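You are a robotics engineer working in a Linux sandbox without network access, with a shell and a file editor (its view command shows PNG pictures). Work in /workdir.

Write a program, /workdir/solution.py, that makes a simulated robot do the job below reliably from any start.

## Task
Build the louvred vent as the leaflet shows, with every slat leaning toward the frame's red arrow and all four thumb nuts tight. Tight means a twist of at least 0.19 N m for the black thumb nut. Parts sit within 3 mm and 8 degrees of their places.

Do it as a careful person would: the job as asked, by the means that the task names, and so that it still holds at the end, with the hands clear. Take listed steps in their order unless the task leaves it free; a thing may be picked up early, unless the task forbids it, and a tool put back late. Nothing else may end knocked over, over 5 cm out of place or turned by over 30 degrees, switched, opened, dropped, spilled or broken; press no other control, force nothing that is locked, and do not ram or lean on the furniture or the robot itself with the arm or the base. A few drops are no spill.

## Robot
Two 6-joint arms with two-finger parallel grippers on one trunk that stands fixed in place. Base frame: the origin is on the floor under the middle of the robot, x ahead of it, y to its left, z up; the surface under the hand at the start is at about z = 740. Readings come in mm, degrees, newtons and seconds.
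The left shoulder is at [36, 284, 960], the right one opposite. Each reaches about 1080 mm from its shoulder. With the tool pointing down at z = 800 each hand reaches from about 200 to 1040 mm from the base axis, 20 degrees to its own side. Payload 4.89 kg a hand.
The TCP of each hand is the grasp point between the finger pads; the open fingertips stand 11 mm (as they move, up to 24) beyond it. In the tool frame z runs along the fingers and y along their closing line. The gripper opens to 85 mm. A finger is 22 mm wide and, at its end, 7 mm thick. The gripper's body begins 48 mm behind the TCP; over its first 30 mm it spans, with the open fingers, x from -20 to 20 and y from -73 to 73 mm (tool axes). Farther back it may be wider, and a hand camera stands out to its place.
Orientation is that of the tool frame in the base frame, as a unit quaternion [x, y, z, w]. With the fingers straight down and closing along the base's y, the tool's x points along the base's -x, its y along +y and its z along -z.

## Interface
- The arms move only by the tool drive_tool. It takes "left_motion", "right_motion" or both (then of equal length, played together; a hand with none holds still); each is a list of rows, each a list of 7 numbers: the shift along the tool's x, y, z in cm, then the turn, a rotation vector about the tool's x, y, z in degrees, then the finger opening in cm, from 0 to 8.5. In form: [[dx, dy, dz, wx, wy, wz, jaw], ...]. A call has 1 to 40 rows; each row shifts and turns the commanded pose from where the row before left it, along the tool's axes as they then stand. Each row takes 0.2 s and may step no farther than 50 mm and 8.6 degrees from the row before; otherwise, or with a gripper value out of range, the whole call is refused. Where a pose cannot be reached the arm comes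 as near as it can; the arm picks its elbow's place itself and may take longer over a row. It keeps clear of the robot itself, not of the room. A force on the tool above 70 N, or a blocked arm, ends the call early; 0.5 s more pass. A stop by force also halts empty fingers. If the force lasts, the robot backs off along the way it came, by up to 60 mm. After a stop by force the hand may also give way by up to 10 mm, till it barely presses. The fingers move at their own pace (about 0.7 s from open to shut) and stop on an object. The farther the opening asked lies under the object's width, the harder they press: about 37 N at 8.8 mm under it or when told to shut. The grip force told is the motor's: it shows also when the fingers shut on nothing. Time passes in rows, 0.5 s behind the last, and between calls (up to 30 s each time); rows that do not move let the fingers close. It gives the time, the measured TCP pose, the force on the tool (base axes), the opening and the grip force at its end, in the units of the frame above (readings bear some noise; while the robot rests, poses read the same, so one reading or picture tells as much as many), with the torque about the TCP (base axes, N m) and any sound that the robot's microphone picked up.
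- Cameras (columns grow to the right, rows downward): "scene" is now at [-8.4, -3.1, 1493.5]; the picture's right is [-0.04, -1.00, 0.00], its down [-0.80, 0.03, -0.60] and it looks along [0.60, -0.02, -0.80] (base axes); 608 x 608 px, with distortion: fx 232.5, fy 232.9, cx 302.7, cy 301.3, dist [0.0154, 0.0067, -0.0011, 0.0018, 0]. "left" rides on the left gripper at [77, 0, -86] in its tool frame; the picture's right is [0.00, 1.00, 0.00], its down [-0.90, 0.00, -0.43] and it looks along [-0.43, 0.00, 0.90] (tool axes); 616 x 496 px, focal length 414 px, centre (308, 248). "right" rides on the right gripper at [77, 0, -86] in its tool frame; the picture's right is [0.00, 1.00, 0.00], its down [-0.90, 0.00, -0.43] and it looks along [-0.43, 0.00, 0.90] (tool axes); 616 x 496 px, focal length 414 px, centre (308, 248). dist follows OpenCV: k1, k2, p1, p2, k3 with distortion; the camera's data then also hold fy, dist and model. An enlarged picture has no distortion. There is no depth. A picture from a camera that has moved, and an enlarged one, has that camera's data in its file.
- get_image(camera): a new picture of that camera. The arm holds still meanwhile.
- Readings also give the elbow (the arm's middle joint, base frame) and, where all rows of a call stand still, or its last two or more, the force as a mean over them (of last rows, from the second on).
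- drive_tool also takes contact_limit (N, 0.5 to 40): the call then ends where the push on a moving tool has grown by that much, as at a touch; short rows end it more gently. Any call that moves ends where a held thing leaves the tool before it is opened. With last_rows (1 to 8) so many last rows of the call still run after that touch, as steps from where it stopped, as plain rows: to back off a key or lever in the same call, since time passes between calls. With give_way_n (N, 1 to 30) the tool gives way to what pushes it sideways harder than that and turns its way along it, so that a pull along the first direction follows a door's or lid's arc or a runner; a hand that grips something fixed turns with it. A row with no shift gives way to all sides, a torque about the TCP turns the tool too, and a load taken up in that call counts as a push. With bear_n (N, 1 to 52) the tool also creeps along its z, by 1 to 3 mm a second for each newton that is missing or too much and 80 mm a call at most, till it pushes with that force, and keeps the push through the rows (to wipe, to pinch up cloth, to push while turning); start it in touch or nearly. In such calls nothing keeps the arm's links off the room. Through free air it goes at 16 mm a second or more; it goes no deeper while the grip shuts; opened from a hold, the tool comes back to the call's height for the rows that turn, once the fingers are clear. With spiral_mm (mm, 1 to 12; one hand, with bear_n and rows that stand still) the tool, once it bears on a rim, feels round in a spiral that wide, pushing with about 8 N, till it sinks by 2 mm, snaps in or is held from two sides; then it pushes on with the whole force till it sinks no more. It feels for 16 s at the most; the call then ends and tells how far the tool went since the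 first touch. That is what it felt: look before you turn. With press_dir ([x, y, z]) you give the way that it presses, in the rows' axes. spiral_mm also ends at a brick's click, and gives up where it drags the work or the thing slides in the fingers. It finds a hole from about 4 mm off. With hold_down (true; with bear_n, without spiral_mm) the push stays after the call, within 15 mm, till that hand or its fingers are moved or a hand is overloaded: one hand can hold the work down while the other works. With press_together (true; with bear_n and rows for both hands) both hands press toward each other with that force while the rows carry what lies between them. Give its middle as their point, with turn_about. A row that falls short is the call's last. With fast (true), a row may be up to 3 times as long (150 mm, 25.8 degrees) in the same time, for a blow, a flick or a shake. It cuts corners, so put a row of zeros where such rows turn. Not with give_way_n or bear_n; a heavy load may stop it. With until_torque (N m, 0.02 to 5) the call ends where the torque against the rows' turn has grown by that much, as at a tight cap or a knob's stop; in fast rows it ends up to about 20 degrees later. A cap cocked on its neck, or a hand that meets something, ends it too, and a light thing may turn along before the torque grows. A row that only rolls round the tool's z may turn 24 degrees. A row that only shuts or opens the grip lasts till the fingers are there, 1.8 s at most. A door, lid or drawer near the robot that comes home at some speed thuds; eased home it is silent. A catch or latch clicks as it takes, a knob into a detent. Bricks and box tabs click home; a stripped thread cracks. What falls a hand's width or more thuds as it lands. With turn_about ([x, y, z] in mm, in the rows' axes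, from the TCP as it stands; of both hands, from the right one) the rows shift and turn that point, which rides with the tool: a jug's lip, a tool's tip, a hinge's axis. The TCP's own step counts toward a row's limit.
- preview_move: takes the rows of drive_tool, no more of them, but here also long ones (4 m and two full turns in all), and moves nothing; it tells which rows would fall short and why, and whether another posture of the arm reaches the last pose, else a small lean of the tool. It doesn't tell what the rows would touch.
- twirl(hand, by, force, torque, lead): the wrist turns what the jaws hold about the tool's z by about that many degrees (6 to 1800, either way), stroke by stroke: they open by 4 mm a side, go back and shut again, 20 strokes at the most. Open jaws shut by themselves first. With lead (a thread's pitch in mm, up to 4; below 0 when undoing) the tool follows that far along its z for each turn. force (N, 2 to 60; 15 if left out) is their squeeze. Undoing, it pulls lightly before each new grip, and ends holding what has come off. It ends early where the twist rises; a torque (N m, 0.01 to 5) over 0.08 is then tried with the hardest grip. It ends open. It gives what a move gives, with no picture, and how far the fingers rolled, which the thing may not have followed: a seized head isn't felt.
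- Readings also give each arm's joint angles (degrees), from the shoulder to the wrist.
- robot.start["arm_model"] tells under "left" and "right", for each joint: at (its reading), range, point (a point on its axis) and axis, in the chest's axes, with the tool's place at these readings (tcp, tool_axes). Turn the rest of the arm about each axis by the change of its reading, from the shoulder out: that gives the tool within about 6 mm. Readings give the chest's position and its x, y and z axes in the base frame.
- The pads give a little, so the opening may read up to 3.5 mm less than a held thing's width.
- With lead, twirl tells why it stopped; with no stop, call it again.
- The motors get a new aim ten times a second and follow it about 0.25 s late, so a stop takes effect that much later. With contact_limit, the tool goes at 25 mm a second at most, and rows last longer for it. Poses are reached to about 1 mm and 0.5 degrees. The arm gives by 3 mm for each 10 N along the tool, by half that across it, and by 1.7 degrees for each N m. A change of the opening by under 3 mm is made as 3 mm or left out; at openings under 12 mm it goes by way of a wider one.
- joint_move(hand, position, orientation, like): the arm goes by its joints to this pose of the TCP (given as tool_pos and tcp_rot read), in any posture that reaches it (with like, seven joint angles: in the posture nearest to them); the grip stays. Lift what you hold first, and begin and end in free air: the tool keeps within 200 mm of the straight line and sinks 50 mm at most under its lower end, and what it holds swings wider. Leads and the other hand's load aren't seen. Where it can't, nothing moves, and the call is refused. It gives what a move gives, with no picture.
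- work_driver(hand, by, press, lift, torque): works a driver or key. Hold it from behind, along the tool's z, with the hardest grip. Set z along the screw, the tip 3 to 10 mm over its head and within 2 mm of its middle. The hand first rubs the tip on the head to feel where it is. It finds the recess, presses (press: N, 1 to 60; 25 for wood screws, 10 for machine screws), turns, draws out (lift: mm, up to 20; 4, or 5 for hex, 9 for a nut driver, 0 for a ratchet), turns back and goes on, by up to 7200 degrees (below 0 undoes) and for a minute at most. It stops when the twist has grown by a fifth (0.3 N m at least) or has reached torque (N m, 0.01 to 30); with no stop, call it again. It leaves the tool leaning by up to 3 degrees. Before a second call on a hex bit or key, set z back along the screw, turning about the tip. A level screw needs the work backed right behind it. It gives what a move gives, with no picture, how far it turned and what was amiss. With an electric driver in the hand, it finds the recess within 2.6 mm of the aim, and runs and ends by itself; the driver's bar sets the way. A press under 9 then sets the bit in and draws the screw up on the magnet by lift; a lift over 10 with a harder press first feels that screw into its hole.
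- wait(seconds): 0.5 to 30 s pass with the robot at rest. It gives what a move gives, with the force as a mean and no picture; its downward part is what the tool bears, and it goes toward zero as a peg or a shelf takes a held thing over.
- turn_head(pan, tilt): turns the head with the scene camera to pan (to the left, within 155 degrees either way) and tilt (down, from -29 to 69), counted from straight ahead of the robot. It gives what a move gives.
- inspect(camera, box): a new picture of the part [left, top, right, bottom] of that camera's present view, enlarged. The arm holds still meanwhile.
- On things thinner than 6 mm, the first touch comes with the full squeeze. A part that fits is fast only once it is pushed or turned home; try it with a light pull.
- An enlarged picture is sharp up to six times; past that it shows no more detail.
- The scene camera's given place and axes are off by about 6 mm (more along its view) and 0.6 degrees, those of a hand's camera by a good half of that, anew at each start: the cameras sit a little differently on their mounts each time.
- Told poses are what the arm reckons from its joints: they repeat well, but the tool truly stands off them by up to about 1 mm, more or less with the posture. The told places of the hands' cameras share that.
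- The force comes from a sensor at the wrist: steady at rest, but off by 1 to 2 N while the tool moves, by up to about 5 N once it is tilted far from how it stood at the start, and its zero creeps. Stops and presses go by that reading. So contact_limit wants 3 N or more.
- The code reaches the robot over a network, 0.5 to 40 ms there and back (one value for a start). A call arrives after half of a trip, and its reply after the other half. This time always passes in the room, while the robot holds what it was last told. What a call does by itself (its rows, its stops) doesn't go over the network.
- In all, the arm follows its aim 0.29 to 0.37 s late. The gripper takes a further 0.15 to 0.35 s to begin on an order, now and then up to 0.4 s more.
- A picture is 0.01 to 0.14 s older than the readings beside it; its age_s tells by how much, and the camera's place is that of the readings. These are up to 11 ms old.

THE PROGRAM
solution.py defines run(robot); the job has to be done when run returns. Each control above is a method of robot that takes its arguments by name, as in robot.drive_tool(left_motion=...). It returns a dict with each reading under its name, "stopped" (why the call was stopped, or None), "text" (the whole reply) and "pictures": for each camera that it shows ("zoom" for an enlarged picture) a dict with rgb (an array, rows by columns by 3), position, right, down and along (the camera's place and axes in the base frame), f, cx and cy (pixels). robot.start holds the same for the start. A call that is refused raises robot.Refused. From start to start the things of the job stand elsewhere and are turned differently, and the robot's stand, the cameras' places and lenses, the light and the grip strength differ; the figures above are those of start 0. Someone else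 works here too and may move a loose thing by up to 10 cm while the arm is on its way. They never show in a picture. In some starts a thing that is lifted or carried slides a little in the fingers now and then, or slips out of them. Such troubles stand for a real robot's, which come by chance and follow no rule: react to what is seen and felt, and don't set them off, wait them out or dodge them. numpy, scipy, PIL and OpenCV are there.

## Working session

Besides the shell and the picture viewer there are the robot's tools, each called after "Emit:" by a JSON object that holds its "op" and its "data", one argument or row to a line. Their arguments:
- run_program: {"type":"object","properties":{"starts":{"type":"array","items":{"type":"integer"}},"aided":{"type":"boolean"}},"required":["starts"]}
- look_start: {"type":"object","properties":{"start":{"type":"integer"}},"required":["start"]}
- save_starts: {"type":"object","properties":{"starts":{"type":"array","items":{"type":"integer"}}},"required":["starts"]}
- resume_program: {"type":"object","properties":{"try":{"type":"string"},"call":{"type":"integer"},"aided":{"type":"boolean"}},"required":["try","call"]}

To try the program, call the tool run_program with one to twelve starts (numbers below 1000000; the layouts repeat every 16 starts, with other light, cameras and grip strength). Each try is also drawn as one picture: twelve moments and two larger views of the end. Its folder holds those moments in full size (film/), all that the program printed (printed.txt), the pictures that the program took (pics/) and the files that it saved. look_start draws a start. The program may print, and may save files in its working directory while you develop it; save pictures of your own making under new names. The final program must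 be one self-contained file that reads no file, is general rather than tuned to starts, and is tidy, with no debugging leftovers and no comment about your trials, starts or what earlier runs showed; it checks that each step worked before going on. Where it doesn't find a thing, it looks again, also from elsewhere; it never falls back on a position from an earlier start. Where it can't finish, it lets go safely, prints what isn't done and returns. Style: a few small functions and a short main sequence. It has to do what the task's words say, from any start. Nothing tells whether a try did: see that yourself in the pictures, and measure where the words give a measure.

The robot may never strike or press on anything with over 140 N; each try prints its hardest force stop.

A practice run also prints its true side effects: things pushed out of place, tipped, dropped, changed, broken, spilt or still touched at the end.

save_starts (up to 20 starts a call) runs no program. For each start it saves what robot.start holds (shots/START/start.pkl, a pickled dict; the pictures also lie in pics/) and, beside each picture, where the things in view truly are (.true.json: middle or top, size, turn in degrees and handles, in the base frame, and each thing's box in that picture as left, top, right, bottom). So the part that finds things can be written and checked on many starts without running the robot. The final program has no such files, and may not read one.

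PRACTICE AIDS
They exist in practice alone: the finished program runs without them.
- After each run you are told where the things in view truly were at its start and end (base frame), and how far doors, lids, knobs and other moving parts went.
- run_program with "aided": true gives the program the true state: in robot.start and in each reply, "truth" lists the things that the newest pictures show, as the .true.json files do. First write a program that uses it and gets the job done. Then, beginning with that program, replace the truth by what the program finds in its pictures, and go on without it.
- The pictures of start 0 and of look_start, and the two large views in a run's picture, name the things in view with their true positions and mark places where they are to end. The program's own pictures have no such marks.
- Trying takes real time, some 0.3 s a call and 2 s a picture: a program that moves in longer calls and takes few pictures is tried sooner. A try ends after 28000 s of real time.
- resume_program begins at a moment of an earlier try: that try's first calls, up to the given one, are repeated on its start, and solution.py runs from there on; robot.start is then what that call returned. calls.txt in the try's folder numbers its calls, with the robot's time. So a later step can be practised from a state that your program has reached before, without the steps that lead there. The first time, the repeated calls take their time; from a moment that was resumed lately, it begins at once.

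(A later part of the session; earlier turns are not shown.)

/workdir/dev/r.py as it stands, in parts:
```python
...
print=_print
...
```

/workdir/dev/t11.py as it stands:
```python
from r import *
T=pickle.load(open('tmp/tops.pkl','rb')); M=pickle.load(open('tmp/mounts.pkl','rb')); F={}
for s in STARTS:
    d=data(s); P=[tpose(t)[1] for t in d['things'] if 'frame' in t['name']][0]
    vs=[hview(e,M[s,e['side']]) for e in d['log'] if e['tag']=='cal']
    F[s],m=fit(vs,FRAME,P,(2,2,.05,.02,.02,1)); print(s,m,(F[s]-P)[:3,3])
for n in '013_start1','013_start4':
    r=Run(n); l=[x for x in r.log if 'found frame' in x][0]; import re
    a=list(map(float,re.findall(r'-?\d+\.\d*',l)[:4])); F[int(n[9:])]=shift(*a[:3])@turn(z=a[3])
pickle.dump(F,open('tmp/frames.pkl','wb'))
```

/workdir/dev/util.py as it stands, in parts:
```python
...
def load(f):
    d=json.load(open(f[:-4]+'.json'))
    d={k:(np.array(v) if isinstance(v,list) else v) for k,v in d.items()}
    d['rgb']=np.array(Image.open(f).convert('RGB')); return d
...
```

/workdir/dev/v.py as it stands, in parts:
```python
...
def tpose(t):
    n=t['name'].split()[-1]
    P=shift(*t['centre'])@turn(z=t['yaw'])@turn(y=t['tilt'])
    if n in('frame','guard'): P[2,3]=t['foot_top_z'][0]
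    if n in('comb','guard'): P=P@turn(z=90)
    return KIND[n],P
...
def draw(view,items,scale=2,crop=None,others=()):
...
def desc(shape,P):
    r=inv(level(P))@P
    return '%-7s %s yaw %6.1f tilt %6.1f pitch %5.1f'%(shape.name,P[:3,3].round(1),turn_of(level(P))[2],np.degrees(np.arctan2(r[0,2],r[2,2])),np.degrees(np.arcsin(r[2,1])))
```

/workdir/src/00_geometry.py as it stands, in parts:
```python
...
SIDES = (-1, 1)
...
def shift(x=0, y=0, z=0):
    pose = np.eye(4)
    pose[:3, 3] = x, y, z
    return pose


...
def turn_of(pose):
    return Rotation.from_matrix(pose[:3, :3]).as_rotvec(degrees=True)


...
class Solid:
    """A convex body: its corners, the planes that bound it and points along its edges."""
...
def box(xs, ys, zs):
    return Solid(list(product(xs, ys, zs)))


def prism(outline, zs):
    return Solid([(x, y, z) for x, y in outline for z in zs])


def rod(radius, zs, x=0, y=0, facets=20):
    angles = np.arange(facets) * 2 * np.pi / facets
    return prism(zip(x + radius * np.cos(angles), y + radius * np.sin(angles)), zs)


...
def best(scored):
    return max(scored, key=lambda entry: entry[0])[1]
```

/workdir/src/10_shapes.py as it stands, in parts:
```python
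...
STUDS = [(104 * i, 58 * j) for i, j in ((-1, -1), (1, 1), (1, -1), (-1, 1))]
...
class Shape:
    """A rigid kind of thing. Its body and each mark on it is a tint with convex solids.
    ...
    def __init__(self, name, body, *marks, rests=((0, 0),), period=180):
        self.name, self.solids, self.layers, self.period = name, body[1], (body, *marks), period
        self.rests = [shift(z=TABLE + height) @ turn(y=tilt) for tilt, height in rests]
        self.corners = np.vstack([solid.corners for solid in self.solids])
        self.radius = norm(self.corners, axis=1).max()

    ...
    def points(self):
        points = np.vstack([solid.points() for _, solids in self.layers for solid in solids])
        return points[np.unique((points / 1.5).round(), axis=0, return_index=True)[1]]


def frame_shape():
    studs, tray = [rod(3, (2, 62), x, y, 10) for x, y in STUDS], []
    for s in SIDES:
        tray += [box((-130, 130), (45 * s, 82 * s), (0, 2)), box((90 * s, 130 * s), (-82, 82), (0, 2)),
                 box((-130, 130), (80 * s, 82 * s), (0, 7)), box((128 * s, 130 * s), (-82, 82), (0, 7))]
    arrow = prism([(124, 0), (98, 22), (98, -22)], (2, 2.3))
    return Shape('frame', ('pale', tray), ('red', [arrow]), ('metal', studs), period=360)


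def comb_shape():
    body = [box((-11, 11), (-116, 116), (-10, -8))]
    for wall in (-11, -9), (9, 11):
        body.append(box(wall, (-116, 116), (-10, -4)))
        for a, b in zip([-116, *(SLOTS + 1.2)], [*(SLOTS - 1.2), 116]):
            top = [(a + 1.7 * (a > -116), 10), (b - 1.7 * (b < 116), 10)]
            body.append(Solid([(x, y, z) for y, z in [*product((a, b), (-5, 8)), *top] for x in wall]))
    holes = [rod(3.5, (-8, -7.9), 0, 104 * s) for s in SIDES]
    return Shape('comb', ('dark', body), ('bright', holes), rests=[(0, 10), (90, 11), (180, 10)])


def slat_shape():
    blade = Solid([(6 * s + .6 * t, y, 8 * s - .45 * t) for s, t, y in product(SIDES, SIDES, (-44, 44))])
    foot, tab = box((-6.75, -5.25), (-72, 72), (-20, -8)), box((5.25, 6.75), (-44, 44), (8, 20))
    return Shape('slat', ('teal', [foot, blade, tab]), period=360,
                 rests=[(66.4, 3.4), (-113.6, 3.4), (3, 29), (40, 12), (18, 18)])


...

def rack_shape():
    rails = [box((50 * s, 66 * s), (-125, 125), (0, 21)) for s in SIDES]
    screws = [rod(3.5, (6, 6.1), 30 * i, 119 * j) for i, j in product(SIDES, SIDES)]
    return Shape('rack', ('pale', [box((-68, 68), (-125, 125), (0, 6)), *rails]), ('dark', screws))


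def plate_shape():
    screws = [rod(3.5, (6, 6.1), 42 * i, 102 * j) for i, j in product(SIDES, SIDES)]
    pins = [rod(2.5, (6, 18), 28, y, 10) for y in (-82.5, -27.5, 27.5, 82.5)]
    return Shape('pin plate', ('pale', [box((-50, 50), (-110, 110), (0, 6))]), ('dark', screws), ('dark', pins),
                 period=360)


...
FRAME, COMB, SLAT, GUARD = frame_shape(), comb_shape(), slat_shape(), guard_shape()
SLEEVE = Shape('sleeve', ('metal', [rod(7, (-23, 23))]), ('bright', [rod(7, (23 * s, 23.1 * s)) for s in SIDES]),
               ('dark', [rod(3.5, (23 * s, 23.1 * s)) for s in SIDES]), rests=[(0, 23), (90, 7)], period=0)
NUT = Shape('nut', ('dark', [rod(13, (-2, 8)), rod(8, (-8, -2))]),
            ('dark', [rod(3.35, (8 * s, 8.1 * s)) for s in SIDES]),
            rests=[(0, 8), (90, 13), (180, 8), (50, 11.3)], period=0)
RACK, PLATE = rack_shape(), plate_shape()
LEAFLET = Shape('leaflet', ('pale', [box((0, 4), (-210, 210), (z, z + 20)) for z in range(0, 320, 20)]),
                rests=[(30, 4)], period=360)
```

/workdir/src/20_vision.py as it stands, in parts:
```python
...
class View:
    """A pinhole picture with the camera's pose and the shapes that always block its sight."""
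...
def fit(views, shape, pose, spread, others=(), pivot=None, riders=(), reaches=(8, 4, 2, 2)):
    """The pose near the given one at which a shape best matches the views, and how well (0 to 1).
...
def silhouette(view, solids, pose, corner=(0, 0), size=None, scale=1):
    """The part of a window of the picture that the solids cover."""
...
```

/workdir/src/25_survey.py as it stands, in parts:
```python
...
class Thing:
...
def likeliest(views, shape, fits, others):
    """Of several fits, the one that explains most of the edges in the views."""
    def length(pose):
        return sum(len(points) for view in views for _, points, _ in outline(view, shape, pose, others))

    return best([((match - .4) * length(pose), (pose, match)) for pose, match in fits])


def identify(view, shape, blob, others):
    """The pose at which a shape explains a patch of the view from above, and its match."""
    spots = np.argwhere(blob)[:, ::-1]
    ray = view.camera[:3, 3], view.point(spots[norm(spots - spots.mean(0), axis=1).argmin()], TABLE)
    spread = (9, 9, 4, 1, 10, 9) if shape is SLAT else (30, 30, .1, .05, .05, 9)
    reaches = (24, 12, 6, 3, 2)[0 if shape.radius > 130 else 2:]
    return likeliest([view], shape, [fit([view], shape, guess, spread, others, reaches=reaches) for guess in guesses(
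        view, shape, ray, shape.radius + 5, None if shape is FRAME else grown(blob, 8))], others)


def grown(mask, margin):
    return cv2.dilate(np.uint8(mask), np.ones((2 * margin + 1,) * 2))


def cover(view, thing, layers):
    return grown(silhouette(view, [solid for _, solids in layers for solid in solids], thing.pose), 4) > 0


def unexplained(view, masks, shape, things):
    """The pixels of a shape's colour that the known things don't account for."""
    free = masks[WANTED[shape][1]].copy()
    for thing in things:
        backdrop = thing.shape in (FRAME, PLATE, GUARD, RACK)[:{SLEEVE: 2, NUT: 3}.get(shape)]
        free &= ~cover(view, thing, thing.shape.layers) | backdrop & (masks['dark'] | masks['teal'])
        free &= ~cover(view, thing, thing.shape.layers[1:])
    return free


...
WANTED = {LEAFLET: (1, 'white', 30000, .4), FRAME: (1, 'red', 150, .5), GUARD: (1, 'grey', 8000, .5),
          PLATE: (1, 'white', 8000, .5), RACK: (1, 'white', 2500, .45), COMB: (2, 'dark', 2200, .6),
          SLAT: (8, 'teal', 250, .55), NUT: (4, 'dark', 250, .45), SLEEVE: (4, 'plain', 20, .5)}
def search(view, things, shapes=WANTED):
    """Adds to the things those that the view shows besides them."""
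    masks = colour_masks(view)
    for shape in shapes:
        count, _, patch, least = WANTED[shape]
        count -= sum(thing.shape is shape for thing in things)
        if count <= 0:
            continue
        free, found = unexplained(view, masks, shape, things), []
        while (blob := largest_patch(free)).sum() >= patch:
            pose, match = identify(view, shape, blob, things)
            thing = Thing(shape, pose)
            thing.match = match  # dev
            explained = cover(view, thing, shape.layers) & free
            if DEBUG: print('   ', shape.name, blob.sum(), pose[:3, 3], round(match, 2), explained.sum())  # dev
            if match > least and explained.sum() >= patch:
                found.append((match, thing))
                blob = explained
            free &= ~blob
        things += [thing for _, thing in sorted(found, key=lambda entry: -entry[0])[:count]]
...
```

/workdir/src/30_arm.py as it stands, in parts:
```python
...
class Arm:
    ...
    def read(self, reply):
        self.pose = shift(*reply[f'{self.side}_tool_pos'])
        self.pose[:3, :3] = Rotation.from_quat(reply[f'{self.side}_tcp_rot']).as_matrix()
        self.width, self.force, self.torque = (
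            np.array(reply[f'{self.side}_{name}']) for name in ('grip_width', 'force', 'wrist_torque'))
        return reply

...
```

View /workdir/tmp/a.png

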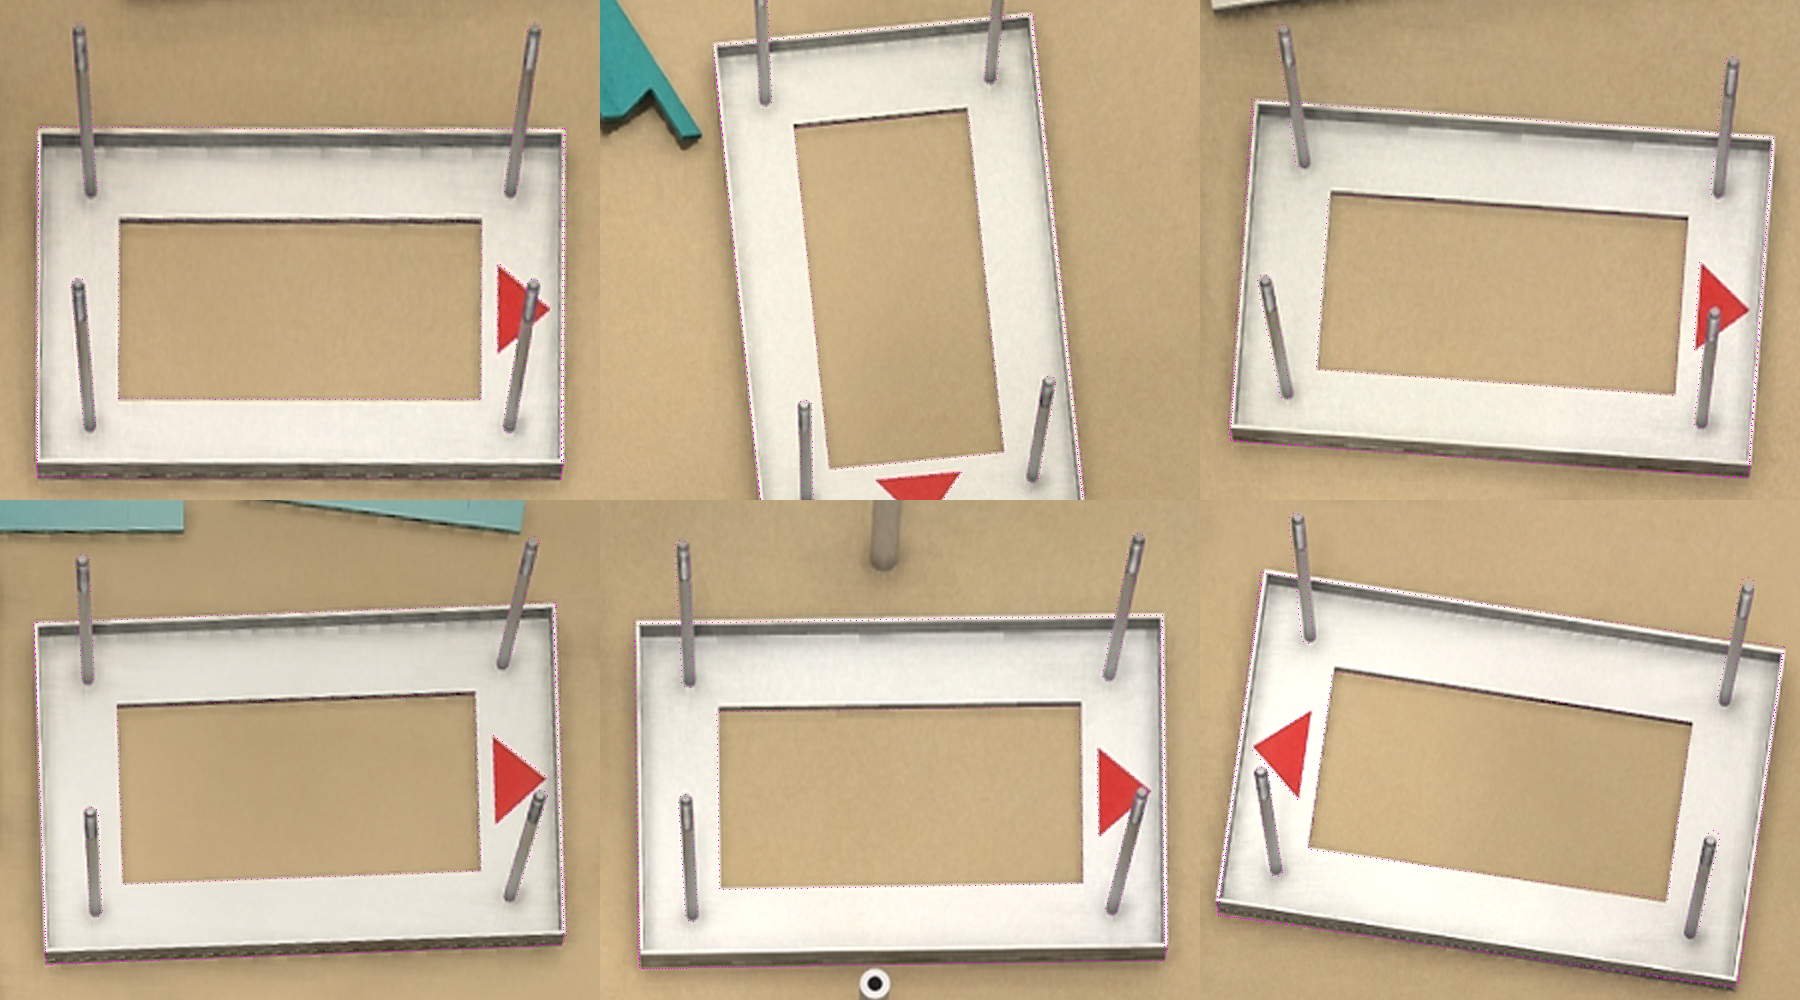

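```bash
cd /workdir && python - <<'E'
s=open('src/10_shapes.py').read()
a=s.index('def frame_shape'); b=s.index('def comb_shape')
s=s[:a]+'''def frame_shape():
    """The tray's sides are in the shade, so they are cut away under its white top faces."""
    profile, tray = [(0, 7), (2, 7), (6, 2), (8, 2)], []
    for s in SIDES:
        tray += [box((-124, 124), (45 * s, 76 * s), (1.9, 2)), box((90 * s, 124 * s), (-76, 76), (1.9, 2)),
                 Solid([(i * (130 - inset), s * (82 - inset), z) for i in SIDES for inset, z in profile]),
                 Solid([(s * (130 - inset), i * (82 - inset), z) for i in SIDES for inset, z in profile])]
    arrow, studs = prism([(124, 0), (98, 22), (98, -22)], (2, 2.3)), [rod(3, (2, 62), x, y, 10) for x, y in STUDS]
    return Shape('frame', ('bright', tray), ('red', [arrow]), ('metal', studs), period=360)


'''+s[b:]
s=s.replace("rails = [box((50 * s, 66 * s), (-125, 125), (0, 21)) for s in SIDES]","rails = [box((50 * s, 66 * s), (-125, 125), (20.9, 21)) for s in SIDES]")
s=s.replace("('pale', [box((-68, 68), (-125, 125), (0, 6)), *rails])","('bright', [box((-68, 68), (-125, 125), (5.9, 6)), *rails])")
s=s.replace("('pale', [box((-50, 50), (-110, 110), (0, 6))])","('bright', [box((-50, 50), (-110, 110), (5.9, 6))])")
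open('src/10_shapes.py','w').write(s)
E
python dev/t11.py; python dev/t12.py | sed 's/np.float64//g'
```

```text
16 0.7256808577794505 [-0.29 -0.05  0.  ]
18 0.8036557721554488 [ 0.13 -0.35  0.  ]
19 0.8632367826646011 [-0.12 -0.13 -0.01]
21 0.7835114059560583 [-0.5  -0.22 -0.01]
22 0.836532572998501 [ 0.11  0.35 -0.  ]
23 0.8761212542019272 [ 0.53 -0.3   0.02]
24 0.8603802429541763 [ 0.58 -0.53  0.01]
26 0.8228568360918113 [-0.48  0.58  0.04]
27 0.8781617340799713 [-0.09  0.11  0.03]
28 0.8199378385895228 [-0.17 -0.4   0.03]
29 0.8347715341123466 [0.16 1.09 0.02]
31 0.6615801225714073 [-0.28 -0.16  0.  ]
16 0.65 18.3 8.5 ((2.2), (0.86)) ((3.8), (0.81)) true 0.86 [ 0.67 -0.   -0.74]
18 0.82 11.6 3.5 ((2.3), (0.88)) ((2.5), (0.86)) true 0.87 [ 0.67 -0.   -0.74]
19 0.65 11.1 9.6 ((1.5), (0.88)) ((3.9), (0.87)) true 0.88 [ 0.67 -0.   -0.74]
21 0.72 12.7 6.4 ((4.7), (0.87)) ((5.7), (0.84)) true 0.84 [ 0.67 -0.   -0.74]
22 0.77 18.7 14.0 ((6.8), (0.87)) ((11.0), (0.85)) true 0.85 [ 0.67 -0.   -0.74]
23 0.86 20.9 3.4 ((2.3), (0.88)) ((3.1), (0.86)) true 0.88 [ 0.67 -0.   -0.74]
24 0.84 7.3 3.5 ((3.2), (0.87)) ((3.2), (0.84)) true 0.86 [ 0.67 -0.   -0.74]
26 0.85 10.3 5.4 ((3.9), (0.86)) ((4.5), (0.86)) true 0.86 [ 0.67 -0.   -0.74]
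27 0.72 12.8 4.7 ((2.5), (0.86)) ((4.5), (0.83)) true 0.85 [ 0.67 -0.   -0.74]
28 0.63 44.9 1381.6 ((1382.5), (0.16)) ((1382.2), (0.16)) true 0.88 [ 0.67 -0.   -0.74]
29 0.85 13.3 3.8 ((2.9), (0.88)) ((2.1), (0.88)) true 0.88 [ 0.67 -0.   -0.74]
31 0.84 20.3 5.3 ((3.5), (0.89)) ((6.4), (0.87)) true 0.88 [ 0.67 -0.   -0.74]
1 0.75 21.8 5.3 ((3.3), (0.88)) ((3.6), (0.88)) true 0.88 [ 0.67 -0.   -0.74]
4 0.73 20.3 13.5 ((9.3), (0.9)) ((10.6), (0.87)) true 0.82 [ 0.67 -0.   -0.74]
```

```bash
cd /workdir && python - <<'E'
s=open('src/25_survey.py').read()
s=s.replace("spread = (9, 9, 4, 1, 10, 9) if shape is SLAT else (30, 30, .1, .05, .05, 9)","spread = {SLAT: (9, 9, 4, 1, 10, 9), FRAME: (30, 30, 9, .6, .6, 9)}.get(shape, (30, 30, .1, .05, .05, 9))")
open('src/25_survey.py','w').write(s)
E
cat > dev/t9.py <<'E'
from r import *
TT=pickle.load(open('tmp/tops.pkl','rb')); F=pickle.load(open('tmp/frames.pkl','rb'))
S=[int(a) for a in sys.argv[1:]] or list(TT); V.DEBUG=len(S)==1
for s in S:
    rgb,cam,f,c,truth=TT[s]; v=View(rgb,cam,f,c)
    t=time.time(); things=[]; search(v,things,[LEAFLET,FRAME]); fr=things[-1]; assert fr.shape is FRAME
    v.camera=F[s]@inv(fr.pose)@cam; fr.pose=F[s]; things=[fr]
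    search(v,things); print(s,len(things),'%.1fs'%(time.time()-t),' '.join('%s %.2f'%(k.name,min([t.match for t in things if t.shape is k] or [0])) for k in WANTED))
    T=[tpose(t) for t in truth]
    for th in things:
        c=[(norm(P[:3,3]-th.pose[:3,3]),norm(turn_of(inv(P)@th.pose)) if k is SLAT else np.degrees(np.arccos(min(1,abs(P[:3,2]@th.pose[:3,2]))))) for k,P in T if k is th.shape]
        e=np.array(min(c)) if c else None
        if len(S)==1 or (e is not None and (e[0]>4 or e[1]>6)) or (th.shape in(NUT,COMB) and th.pose[2,2]<.9): print('  ',desc(*th),'%.2f'%th.match,e)
    draw(v,things,1).save(f'tmp/top{s}.png')
    pickle.dump([(t.shape.name,t.pose) for t in things],open(f'tmp/found{s}.pkl','wb'))
E
(python dev/t9.py 16 18 19 21 22 23 24 > tmp/o1 2>&1 & python dev/t9.py 26 27 28 29 31 1 4 > tmp/o2 2>&1; wait); cat tmp/o1 tmp/o2
```

```text
16 22 37.6s leaflet 0.80 frame 0.86 guard 0.88 pin plate 0.86 rack 0.00 comb 0.92 slat 0.60 nut 0.60 sleeve 0.57
   slat    [740.6  74.  743.8] yaw  101.6 tilt   42.6 pitch   0.0 0.90 [11.97  1.6 ]
   slat    [787.3 197.2 757.5] yaw  -90.4 tilt    0.4 pitch   0.7 0.82 [17.38  2.68]
   slat    [777.5 268.8 769.4] yaw   90.6 tilt   -5.2 pitch   0.0 0.60 [3.06 8.23]
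   nut     [ 532.2 -353.7  748. ] yaw    0.1 tilt -180.0 pitch  -0.0 0.60 None
18 22 37.9s leaflet 0.81 frame 0.88 guard 0.90 pin plate 0.86 rack 0.00 comb 0.92 slat 0.69 nut 0.66 sleeve 0.69
   slat    [736.3 196.9 757.5] yaw  -90.4 tilt    1.2 pitch   0.7 0.85 [16.57  1.98]
   slat    [735.1 330.5 758.2] yaw   89.5 tilt    5.6 pitch  -0.3 0.69 [15.19  2.62]
19 21 35.6s leaflet 0.85 frame 0.88 guard 0.86 pin plate 0.85 rack 0.57 comb 0.85 slat 0.67 nut 0.67 sleeve 0.63
   slat    [677.4 219.  769.4] yaw   90.3 tilt   -4.3 pitch   0.1 0.67 [3.16 7.29]
21 21 35.4s leaflet 0.88 frame 0.87 guard 0.78 pin plate 0.86 rack 0.00 comb 0.89 slat 0.59 nut 0.64 sleeve 0.57
   slat    [888.1 304.7 757.9] yaw  -94.3 tilt   13.3 pitch   0.1 0.62 [27.71  7.6 ]
   sleeve  [ 634.6 -447.8  747. ] yaw  -89.5 tilt   90.0 pitch  -0.0 0.59 [ 2.91 89.47]
22 23 23.8s leaflet 0.85 frame 0.87 guard 0.78 pin plate 0.80 rack 0.57 comb 0.70 slat 0.80 nut 0.63 sleeve 0.59
   sleeve  [ 654.4 -580.5  763. ] yaw   -0.5 tilt    0.0 pitch   0.0 0.65 [4.32 0.  ]
23 21 14.6s leaflet 0.86 frame 0.89 guard 0.85 pin plate 0.86 rack 0.00 comb 0.89 slat 0.66 nut 0.53 sleeve 0.54
   slat    [686.7 145.5 757.8] yaw  -90.4 tilt    2.6 pitch   0.0 0.87 [16.36  0.59]
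   slat    [689.1 221.7 757.5] yaw   90.7 tilt   -2.7 pitch   0.0 0.66 [18.81  5.71]
   nut     [ 557.8 -474.2  753. ] yaw  -27.7 tilt   90.0 pitch   0.0 0.53 None
24 23 12.6s leaflet 0.89 frame 0.87 guard 0.74 pin plate 0.83 rack 0.59 comb 0.89 slat 0.70 nut 0.74 sleeve 0.56
   slat    [839.4 230.3 757.1] yaw   89.9 tilt    2.6 pitch   0.2 0.88 [18.97  0.42]
   slat    [715.3  86.7 758. ] yaw  174.6 tilt   19.6 pitch   0.0 0.74 [14.14 46.44]
26 22 37.7s leaflet 0.91 frame 0.87 guard 0.82 pin plate 0.82 rack 0.00 comb 0.93 slat 0.60 nut 0.74 sleeve 0.63
   slat    [788.2 166.8 757.8] yaw  -90.3 tilt    3.0 pitch   0.5 0.87 [17.72  0.63]
   slat    [788.  197.7 757.7] yaw  -90.4 tilt    1.5 pitch   0.7 0.86 [17.78  1.69]
   slat    [779.  269.8 769.4] yaw   90.5 tilt   -5.1 pitch   0.0 0.61 [4.89 8.12]
   slat    [788.4 301.2 758. ] yaw   88.9 tilt    7.5 pitch   0.1 0.60 [17.85  4.59]
   sleeve  [826.9  97.6 747. ] yaw -177.6 tilt   90.0 pitch   0.0 0.63 [383.99  90.  ]
27 22 34.2s leaflet 0.64 frame 0.85 guard 0.84 pin plate 0.82 rack 0.00 comb 0.92 slat 0.68 nut 0.59 sleeve 0.53
   slat    [888.9 186.9 757.5] yaw  -90.4 tilt    2.1 pitch   0.6 0.85 [18.48  1.22]
   slat    [889.4 217.6 757.7] yaw  -90.4 tilt    0.3 pitch   0.6 0.82 [18.84  2.77]
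   slat    [889.8 279.2 757.2] yaw  -90.5 tilt   -2.2 pitch   0.9 0.80 [19.9   5.27]
   nut     [ 640.2 -411.8  751.3] yaw -156.3 tilt   50.0 pitch   0.0 0.59 None
28 20 38.2s leaflet 0.84 frame 0.88 guard 0.86 pin plate 0.81 rack 0.00 comb 0.90 slat 0.66 nut 0.75 sleeve 0.58
   slat    [803.9 122.2 743.9] yaw  122.6 tilt   62.4 pitch  -0.8 0.89 [4.23 3.78]
   slat    [837.4 186.9 757.5] yaw  -90.2 tilt    2.3 pitch   0.6 0.87 [17.38  0.99]
   slat    [709.9 287.5 758.1] yaw -177.5 tilt   20.7 pitch  -0.0 0.66 [14.15 45.27]
   sleeve  [ 682.1 -260.3  763. ] yaw    0.1 tilt    0.0 pitch   0.0 0.71 [7.96 0.  ]
29 23 34.5s leaflet 0.86 frame 0.88 guard 0.91 pin plate 0.87 rack 0.64 comb 0.88 slat 0.73 nut 0.69 sleeve 0.61
   slat    [735.5 328.5 758. ] yaw  -90.0 tilt    8.5 pitch  -0.0 0.73 [16.17  5.55]
31 22 25.3s leaflet 0.87 frame 0.89 guard 0.90 pin plate 0.85 rack 0.57 comb 0.91 slat 0.75 nut 0.70 sleeve 0.60
   slat    [683.  330.6 758.1] yaw   90.1 tilt    6.3 pitch  -0.4 0.79 [13.99  3.28]
   sleeve  [ 526.9 -336.3  763. ] yaw    0.0 tilt    0.0 pitch   0.0 0.66 [8.11 0.  ]
1 22 12.7s leaflet 0.85 frame 0.88 guard 0.87 pin plate 0.86 rack 0.00 comb 0.92 slat 0.70 nut 0.70 sleeve 0.56
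   slat    [786.1 136.3 757.6] yaw  -90.0 tilt    3.0 pitch  -0.1 0.90 [16.22  0.09]
   slat    [786.2 301.5 757.4] yaw   89.9 tilt    4.9 pitch  -0.0 0.70 [16.76  1.86]
   sleeve  [791.   96.8 747. ] yaw   -0.4 tilt   90.0 pitch  -0.0 0.56 [178.86  90.  ]
4 22 13.2s leaflet 0.89 frame 0.91 guard 0.90 pin plate 0.83 rack 0.00 comb 0.93 slat 0.71 nut 0.72 sleeve 0.58
   guard   [ 789.8 -321.6  740. ] yaw   -1.5 tilt    0.0 pitch   0.0 0.90 [4.4  0.01]
   slat    [674.1 344.5 743.4] yaw    7.3 tilt   66.4 pitch  -0.0 0.90 [4.24 0.54]
   slat    [782.6 468.3 743.4] yaw -146.9 tilt   66.5 pitch  -0.0 0.90 [5.85 1.22]
   slat    [784.9 158.8 757.3] yaw  -89.5 tilt    2.8 pitch   0.5 0.89 [16.34  0.72]
   slat    [772.7 216.7 768.9] yaw  -89.3 tilt   -0.1 pitch   0.1 0.82 [4.33 3.14]
   slat    [772.5 277.1 769.2] yaw  -89.4 tilt   -2.4 pitch   0.0 0.82 [4.81 5.46]
   slat    [772.3 246.9 769.2] yaw  -89.4 tilt   -1.3 pitch   0.1 0.79 [4.71 4.33]
   slat    [781.9 384.1 758.5] yaw   90.4 tilt    5.1 pitch  -0.5 0.71 [14.45  2.2 ]
```

```bash
cd /workdir && cat > dev/t13.py <<'E'
from r import *
TT=pickle.load(open('tmp/tops.pkl','rb')); E=pickle.load(open('tmp/errors.pkl','rb'))
ims=[]
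for s in (1,16,18,21,28,26):
    rgb,cam,f,c,truth=TT[s]; v=View(rgb,E[s]@cam,f,c)
    sl=[t for t in truth if 'slat' in t['name'] and t['centre'][2]>765]
    x=np.median([t['centre'][0] for t in sl])
    fits=[fit([v],RACK,shift(x,y,740),(30,30,.1,.05,.05,9),reaches=(12,6,3,2)) for y in range(200,320,15)]
    P,m=max(fits,key=lambda e:e[1]); print(s,desc(RACK,P),m)
    ims.append(draw(v,[(RACK,P)],2,crop=(640,500)))
M=Image.new('RGB',(1920,1000))
for i,im in enumerate(ims[-6:]): M.paste(im,(i%3*640,i//3*500))
M.save('tmp/a.png')
E
python dev/t13.py; uptime
```

```text
1 rack    [775.  214.5 740. ] yaw   -0.5 tilt   -0.0 pitch   0.0 0.5505147973442168
16 rack    [773.8 214.6 740. ] yaw   -0.2 tilt   -0.0 pitch  -0.0 0.5507165043502932
18 rack    [724.8 215.2 740. ] yaw   -0.5 tilt   -0.0 pitch   0.0 0.4970288916191554
21 rack    [773.6 264.9 740. ] yaw   -0.1 tilt   -0.0 pitch  -0.0 0.4527893083669059
28 rack    [824.8 264.9 740. ] yaw   -0.3 tilt   -0.0 pitch  -0.0 0.5044336640850257
26 rack    [773.5 214.8 740. ] yaw   -0.1 tilt   -0.0 pitch  -0.0 0.569473256971046
 04:58:08 up  1:04,  0 users,  load average: 1.46, 1.35, 0.85
```

View /workdir/tmp/a.png

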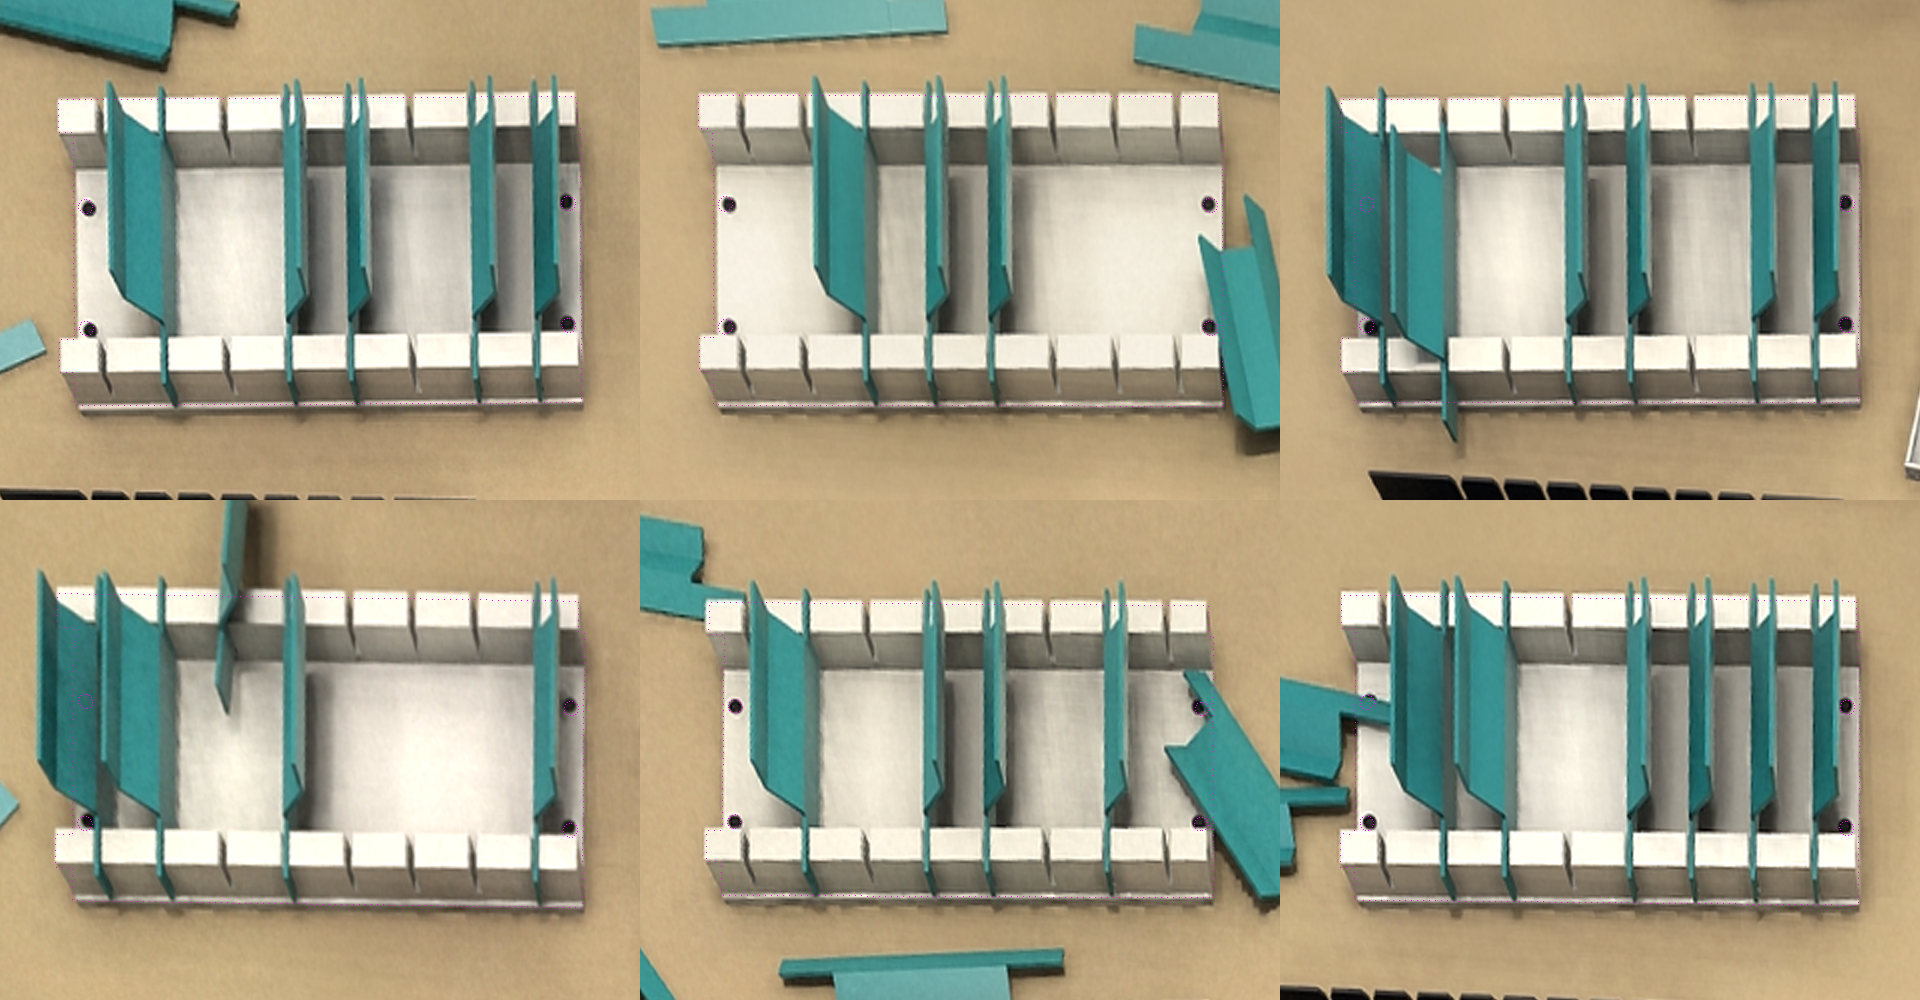

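```bash
cd /workdir && python - <<'E'
s=open('src/10_shapes.py').read()
s=s.replace("('bright', [box((-68, 68), (-125, 125), (5.9, 6)), *rails]), ('dark', screws))","('bright', rails), ('pale', [box((-50, 50), (-125, 125), (5.9, 6))]), ('dark', screws))")
s=s.replace("rests=[(66.4, 3.4), (-113.6, 3.4), (3, 29), (40, 12), (18, 18)]","rests=[(66.4, 3.4), (3, 29), (-113.6, 3.4), (40, 12), (18, 18)]")
open('src/10_shapes.py','w').write(s)
s=open('src/25_survey.py').read()
s=s.replace('''"""Of several fits, the one that explains most of the edges in the views."""''','''"""Of several fits, the one that explains most of the edges in the views; earlier ones are favoured."""''')
s=s.replace("return best([((match - .4) * length(pose), (pose, match)) for pose, match in fits])","return best([((match - .3) * length(pose) * .97 ** rank, (pose, match)) for rank, (pose, match) in enumerate(fits)])")
s=s.replace("SLAT: (9, 9, 4, 1, 10, 9)","SLAT: (9, 9, .3, 1, 10, 9)")
open('src/25_survey.py','w').write(s)
E
export OMP_NUM_THREADS=1 OPENBLAS_NUM_THREADS=1
(python dev/t9.py 16 18 19 21 22 23 24 > tmp/o1 2>&1 & python dev/t9.py 26 27 28 29 31 1 4 > tmp/o2 2>&1; wait); cat tmp/o1 tmp/o2
```

```text
16 21 10.6s leaflet 0.80 frame 0.86 guard 0.88 pin plate 0.86 rack 0.63 comb 0.92 slat 0.72 nut 0.59 sleeve 0.57
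   slat    [741.   74.1 743.4] yaw  101.6 tilt   42.6 pitch  -0.0 0.90 [12.47  1.62]
18 18 10.8s leaflet 0.81 frame 0.88 guard 0.90 pin plate 0.86 rack 0.63 comb 0.92 slat 0.73 nut 0.66 sleeve 0.69
19 19 12.0s leaflet 0.85 frame 0.88 guard 0.86 pin plate 0.85 rack 0.73 comb 0.85 slat 0.64 nut 0.67 sleeve 0.57
   slat    [677.8 219.  769. ] yaw   90.6 tilt   -4.0 pitch   0.1 0.68 [3.46 7.  ]
   slat    [552.4 161.5 769. ] yaw -179.4 tilt   13.4 pitch  -0.2 0.64 [25.19 52.59]
   sleeve  [630.2 271.  747. ] yaw   92.2 tilt   90.0 pitch   0.0 0.57 [609.9  90. ]
21 19 11.2s leaflet 0.88 frame 0.87 guard 0.78 pin plate 0.86 rack 0.61 comb 0.89 slat 0.65 nut 0.64 sleeve 0.57
   slat    [854.  301.9 769. ] yaw  -95.2 tilt    0.6 pitch  -0.1 0.65 [8.28 6.24]
   sleeve  [ 634.6 -447.8  747. ] yaw   90.8 tilt   90.0 pitch   0.0 0.59 [ 2.9  89.77]
22 20 11.0s leaflet 0.85 frame 0.87 guard 0.78 pin plate 0.80 rack 0.69 comb 0.70 slat 0.80 nut 0.63 sleeve 0.59
   sleeve  [ 654.4 -580.5  763. ] yaw   -0.5 tilt    0.0 pitch   0.0 0.65 [4.32 0.  ]
23 19 12.5s leaflet 0.86 frame 0.89 guard 0.85 pin plate 0.86 rack 0.69 comb 0.89 slat 0.67 nut 0.53 sleeve 0.54
   slat    [678.2 218.3 769. ] yaw   90.5 tilt   -3.8 pitch   0.1 0.67 [3.44 6.84]
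   nut     [ 557.8 -474.2  753. ] yaw  -27.7 tilt   90.0 pitch   0.0 0.53 None
24 22 16.1s leaflet 0.89 frame 0.87 guard 0.74 pin plate 0.83 rack 0.61 comb 0.89 slat 0.65 nut 0.74 sleeve 0.60
   slat    [720.8  86.9 752. ] yaw  175.0 tilt   19.6 pitch  -0.5 0.74 [11.21 46.36]
   slat    [827.9 228.5 769. ] yaw   90.5 tilt   -4.0 pitch   0.1 0.65 [3.22 7.05]
   sleeve  [882.6 205.8 747. ] yaw   90.6 tilt   90.0 pitch   0.0 0.68 [440.73  90.  ]
   sleeve  [882.5  33.7 747. ] yaw   90.6 tilt   90.0 pitch  -0.0 0.63 [315.6  90. ]
26 20 10.6s leaflet 0.91 frame 0.87 guard 0.82 pin plate 0.82 rack 0.68 comb 0.93 slat 0.63 nut 0.74 sleeve 0.58
   sleeve  [ 592.9 -276.6  763. ] yaw    0.2 tilt    0.0 pitch   0.0 0.58 [7.35 0.  ]
27 21 12.3s leaflet 0.64 frame 0.85 guard 0.84 pin plate 0.82 rack 0.66 comb 0.92 slat 0.72 nut 0.59 sleeve 0.55
   slat    [882.6 274.6 769. ] yaw  -90.3 tilt   -2.1 pitch   0.1 0.80 [7.74 5.09]
   slat    [959.6 134.2 769. ] yaw   98.2 tilt   17.8 pitch  -0.1 0.79 [18.8   0.31]
   nut     [ 640.2 -411.8  751.3] yaw -156.3 tilt   50.0 pitch   0.0 0.59 None
   sleeve  [932.9 163.8 747. ] yaw   91.2 tilt   90.0 pitch  -0.0 0.55 [443.73  90.  ]
28 19 10.9s leaflet 0.84 frame 0.88 guard 0.86 pin plate 0.81 rack 0.65 comb 0.90 slat 0.59 nut 0.75 sleeve 0.58
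   slat    [804.4 122.3 743.4] yaw  122.6 tilt   62.4 pitch  -0.8 0.88 [4.94 3.77]
   slat    [715.8 287.6 752. ] yaw -177.7 tilt   20.8 pitch   0.1 0.66 [ 9.92 45.21]
   sleeve  [ 682.1 -260.3  763. ] yaw    0.1 tilt    0.0 pitch   0.0 0.71 [7.96 0.  ]
29 21 11.5s leaflet 0.86 frame 0.88 guard 0.91 pin plate 0.87 rack 0.68 comb 0.88 slat 0.69 nut 0.69 sleeve 0.61
   slat    [615.7 311.7 758. ] yaw -177.5 tilt   16.7 pitch   0.0 0.69 [14.27 49.31]
31 19 10.2s leaflet 0.87 frame 0.89 guard 0.90 pin plate 0.85 rack 0.65 comb 0.91 slat 0.72 nut 0.70 sleeve 0.60
   sleeve  [ 526.9 -336.3  763. ] yaw    0.0 tilt    0.0 pitch   0.0 0.66 [8.11 0.  ]
1 20 12.2s leaflet 0.85 frame 0.88 guard 0.87 pin plate 0.86 rack 0.68 comb 0.92 slat 0.74 nut 0.70 sleeve 0.53
   sleeve  [729.7 320.7 747. ] yaw  -94.2 tilt   90.0 pitch  -0.0 0.53 [407.01  90.  ]
4 21 14.2s leaflet 0.89 frame 0.91 guard 0.90 pin plate 0.83 rack 0.65 comb 0.93 slat 0.76 nut 0.72 sleeve 0.58
   guard   [ 789.8 -321.6  740. ] yaw   -1.5 tilt    0.0 pitch   0.0 0.90 [4.4  0.01]
   slat    [674.1 344.5 743.4] yaw    7.3 tilt   66.4 pitch  -0.0 0.90 [4.25 0.54]
   slat    [782.7 468.3 743.4] yaw -146.9 tilt   66.5 pitch  -0.0 0.90 [5.83 1.21]
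   slat    [772.5 216.6 769. ] yaw  -89.3 tilt   -0.1 pitch   0.1 0.84 [4.42 3.18]
   slat    [772.2 277.2 769. ] yaw  -89.4 tilt   -2.4 pitch  -0.1 0.84 [5.05 5.46]
   slat    [770.8 378.6 769. ] yaw   90.7 tilt    4.0 pitch   0.0 0.76 [4.47 1.21]
```

```bash
cd /workdir && python - <<'E'
s=open('src/10_shapes.py').read()
a=s.index('def rack_shape'); b=s.index('def plate_shape')
s=s[:a]+'''def rack_shape():
    rails, tops = ([box((50 * s, 66 * s), (-125, 125), (low, 21)) for s in SIDES] for low in (0, 20.9))
    screws = [rod(3.5, (6, 6.1), 30 * i, 119 * j) for i, j in product(SIDES, SIDES)]
    return Shape('rack', (None, [box((-68, 68), (-125, 125), (0, 6)), *rails]), ('bright', tops),
                 ('pale', [box((-50, 50), (-125, 125), (6, 6.1))]), ('dark', screws))


'''+s[b:]
s=s.replace("self.name, self.solids, self.layers, self.period = name, body[1], (body, *marks), period","self.name, self.solids, self.period = name, body[1], period\n        self.layers = [layer for layer in (body, *marks) if layer[0]]\n        self.details = [solid for tint, solids in marks if tint in ('dark', 'metal') for solid in solids]")
s=s.replace("[solid.points() for _, solids in self.layers for solid in solids]","[solid.points() for solid in self.solids + self.details]")
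open('src/10_shapes.py','w').write(s)
s=open('src/25_survey.py').read()
s=s.replace('''def cover(view, thing, layers):
    return grown(silhouette(view, [solid for _, solids in layers for solid in solids], thing.pose), 4) > 0''','''def cover(view, solids, pose):
    return grown(silhouette(view, solids, pose), 4) > 0''')
s=s.replace('''    for thing in things:
        backdrop = thing.shape in (FRAME, PLATE, GUARD, RACK)[:{SLEEVE: 2, NUT: 3}.get(shape)]
        free &= ~cover(view, thing, thing.shape.layers) | backdrop & (masks['dark'] | masks['teal'])
        free &= ~cover(view, thing, thing.shape.layers[1:])
''','''    for kind, pose in things:
        backdrop = kind in (FRAME, PLATE, GUARD, RACK)[:{SLEEVE: 2}.get(shape)]
        free &= ~cover(view, kind.solids, pose) | backdrop & (masks['dark'] | masks['teal'])
        free &= ~cover(view, kind.details, pose) | masks['teal']
''')
s=s.replace("cover(view, thing, shape.layers) & free","cover(view, shape.solids, pose) & free")
open('src/25_survey.py','w').write(s)
E
export OMP_NUM_THREADS=1 OPENBLAS_NUM_THREADS=1
(python dev/t9.py 16 18 19 21 22 23 24 > tmp/o1 2>&1 & python dev/t9.py 26 27 28 29 31 1 4 > tmp/o2 2>&1; wait); cat tmp/o1 tmp/o2 | cut -c1-140
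```

```text
16 23 10.6s leaflet 0.80 frame 0.86 guard 0.88 pin plate 0.86 rack 0.63 comb 0.92 slat 0.63 nut 0.59 sleeve 0.57
   slat    [740.9  74.  743.4] yaw  101.6 tilt   42.6 pitch  -0.0 0.90 [12.45  1.62]
   slat    [777.9 269.2 769. ] yaw   90.1 tilt   -6.1 pitch   0.1 0.63 [3.64 9.13]
18 23 11.3s leaflet 0.81 frame 0.88 guard 0.90 pin plate 0.86 rack 0.63 comb 0.92 slat 0.74 nut 0.66 sleeve 0.69
19 21 10.2s leaflet 0.85 frame 0.88 guard 0.86 pin plate 0.85 rack 0.73 comb 0.85 slat 0.67 nut 0.67 sleeve 0.63
   slat    [677.7 219.2 769. ] yaw   90.2 tilt   -4.4 pitch   0.1 0.67 [3.43 7.41]
21 22 9.8s leaflet 0.88 frame 0.87 guard 0.78 pin plate 0.86 rack 0.61 comb 0.89 slat 0.63 nut 0.64 sleeve 0.57
   slat    [885.2 304.9 758. ] yaw  -94.4 tilt   13.3 pitch   0.2 0.63 [24.97  7.71]
   sleeve  [ 634.6 -447.8  747. ] yaw   90.8 tilt   90.0 pitch   0.0 0.59 [ 2.9  89.77]
22 23 10.1s leaflet 0.85 frame 0.87 guard 0.78 pin plate 0.80 rack 0.68 comb 0.70 slat 0.80 nut 0.63 sleeve 0.59
   sleeve  [ 654.4 -580.5  763. ] yaw   -0.5 tilt    0.0 pitch   0.0 0.65 [4.32 0.  ]
23 22 10.6s leaflet 0.86 frame 0.89 guard 0.85 pin plate 0.86 rack 0.69 comb 0.89 slat 0.66 nut 0.53 sleeve 0.54
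   slat    [678.4 218.5 769. ] yaw   90.2 tilt   -4.3 pitch   0.2 0.66 [3.72 7.33]
   nut     [ 557.8 -474.2  753. ] yaw  -27.7 tilt   90.0 pitch   0.0 0.53 None
24 23 13.1s leaflet 0.89 frame 0.87 guard 0.74 pin plate 0.83 rack 0.61 comb 0.89 slat 0.64 nut 0.74 sleeve 0.56
   slat    [720.8  86.9 752. ] yaw  175.0 tilt   19.6 pitch  -0.5 0.74 [11.21 46.36]
   slat    [828.  228.6 769. ] yaw   90.1 tilt   -4.6 pitch   0.1 0.64 [3.44 7.58]
26 23 10.0s leaflet 0.91 frame 0.87 guard 0.82 pin plate 0.82 rack 0.68 comb 0.93 slat 0.61 nut 0.74 sleeve 0.58
   slat    [779.2 270.2 769. ] yaw   89.9 tilt   -5.9 pitch   0.1 0.63 [5.26 8.87]
   slat    [779.6 300.6 769. ] yaw   90.1 tilt   -6.9 pitch   0.1 0.61 [5.84 9.93]
   sleeve  [ 592.9 -276.6  763. ] yaw    0.2 tilt    0.0 pitch   0.0 0.58 [7.35 0.  ]
27 23 10.4s leaflet 0.64 frame 0.85 guard 0.84 pin plate 0.82 rack 0.66 comb 0.92 slat 0.75 nut 0.59 sleeve 0.53
   slat    [879.1 274.6 769. ] yaw  -90.3 tilt   -2.1 pitch   0.0 0.81 [4.38 5.12]
   slat    [959.6 134.2 769. ] yaw   98.2 tilt   17.8 pitch  -0.1 0.79 [18.8   0.31]
   nut     [ 640.2 -411.8  751.3] yaw -156.3 tilt   50.0 pitch   0.0 0.59 None
28 21 10.5s leaflet 0.84 frame 0.88 guard 0.86 pin plate 0.81 rack 0.64 comb 0.90 slat 0.66 nut 0.75 sleeve 0.58
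   slat    [804.4 122.3 743.4] yaw  122.6 tilt   62.4 pitch  -0.8 0.88 [4.97 3.77]
   slat    [715.8 287.6 752. ] yaw -177.7 tilt   20.8 pitch   0.1 0.66 [ 9.92 45.21]
   sleeve  [ 682.1 -260.3  763. ] yaw    0.1 tilt    0.0 pitch   0.0 0.71 [7.96 0.  ]
29 23 10.1s leaflet 0.86 frame 0.88 guard 0.91 pin plate 0.87 rack 0.67 comb 0.88 slat 0.69 nut 0.69 sleeve 0.61
   slat    [615.7 311.7 758. ] yaw -177.5 tilt   16.7 pitch   0.0 0.69 [14.27 49.31]
31 22 9.9s leaflet 0.87 frame 0.89 guard 0.90 pin plate 0.85 rack 0.64 comb 0.91 slat 0.72 nut 0.70 sleeve 0.60
   sleeve  [ 526.9 -336.3  763. ] yaw    0.0 tilt    0.0 pitch   0.0 0.66 [8.11 0.  ]
1 23 11.4s leaflet 0.85 frame 0.88 guard 0.87 pin plate 0.86 rack 0.68 comb 0.92 slat 0.82 nut 0.70 sleeve 0.52
   slat    [785.4 301.  758. ] yaw   90.1 tilt    5.6 pitch  -0.0 0.82 [15.64  2.57]
4 23 11.4s leaflet 0.89 frame 0.91 guard 0.90 pin plate 0.83 rack 0.64 comb 0.93 slat 0.77 nut 0.72 sleeve 0.58
   guard   [ 789.8 -321.6  740. ] yaw   -1.5 tilt    0.0 pitch   0.0 0.90 [4.4  0.01]
   slat    [674.1 344.5 743.4] yaw    7.3 tilt   66.4 pitch  -0.0 0.90 [4.25 0.54]
   slat    [782.7 468.3 743.4] yaw -146.9 tilt   66.5 pitch  -0.0 0.90 [5.84 1.22]
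   slat    [772.6 216.6 769. ] yaw  -89.3 tilt   -0.1 pitch   0.1 0.85 [4.38 3.19]
   slat    [771.8 277.2 769. ] yaw  -89.4 tilt   -2.4 pitch  -0.0 0.84 [5.25 5.47]
   slat    [772.5 246.9 769. ] yaw  -89.4 tilt   -1.3 pitch   0.1 0.82 [4.66 4.33]
   slat    [770.8 378.6 769. ] yaw   90.7 tilt    4.0 pitch   0.0 0.77 [4.46 1.21]
```

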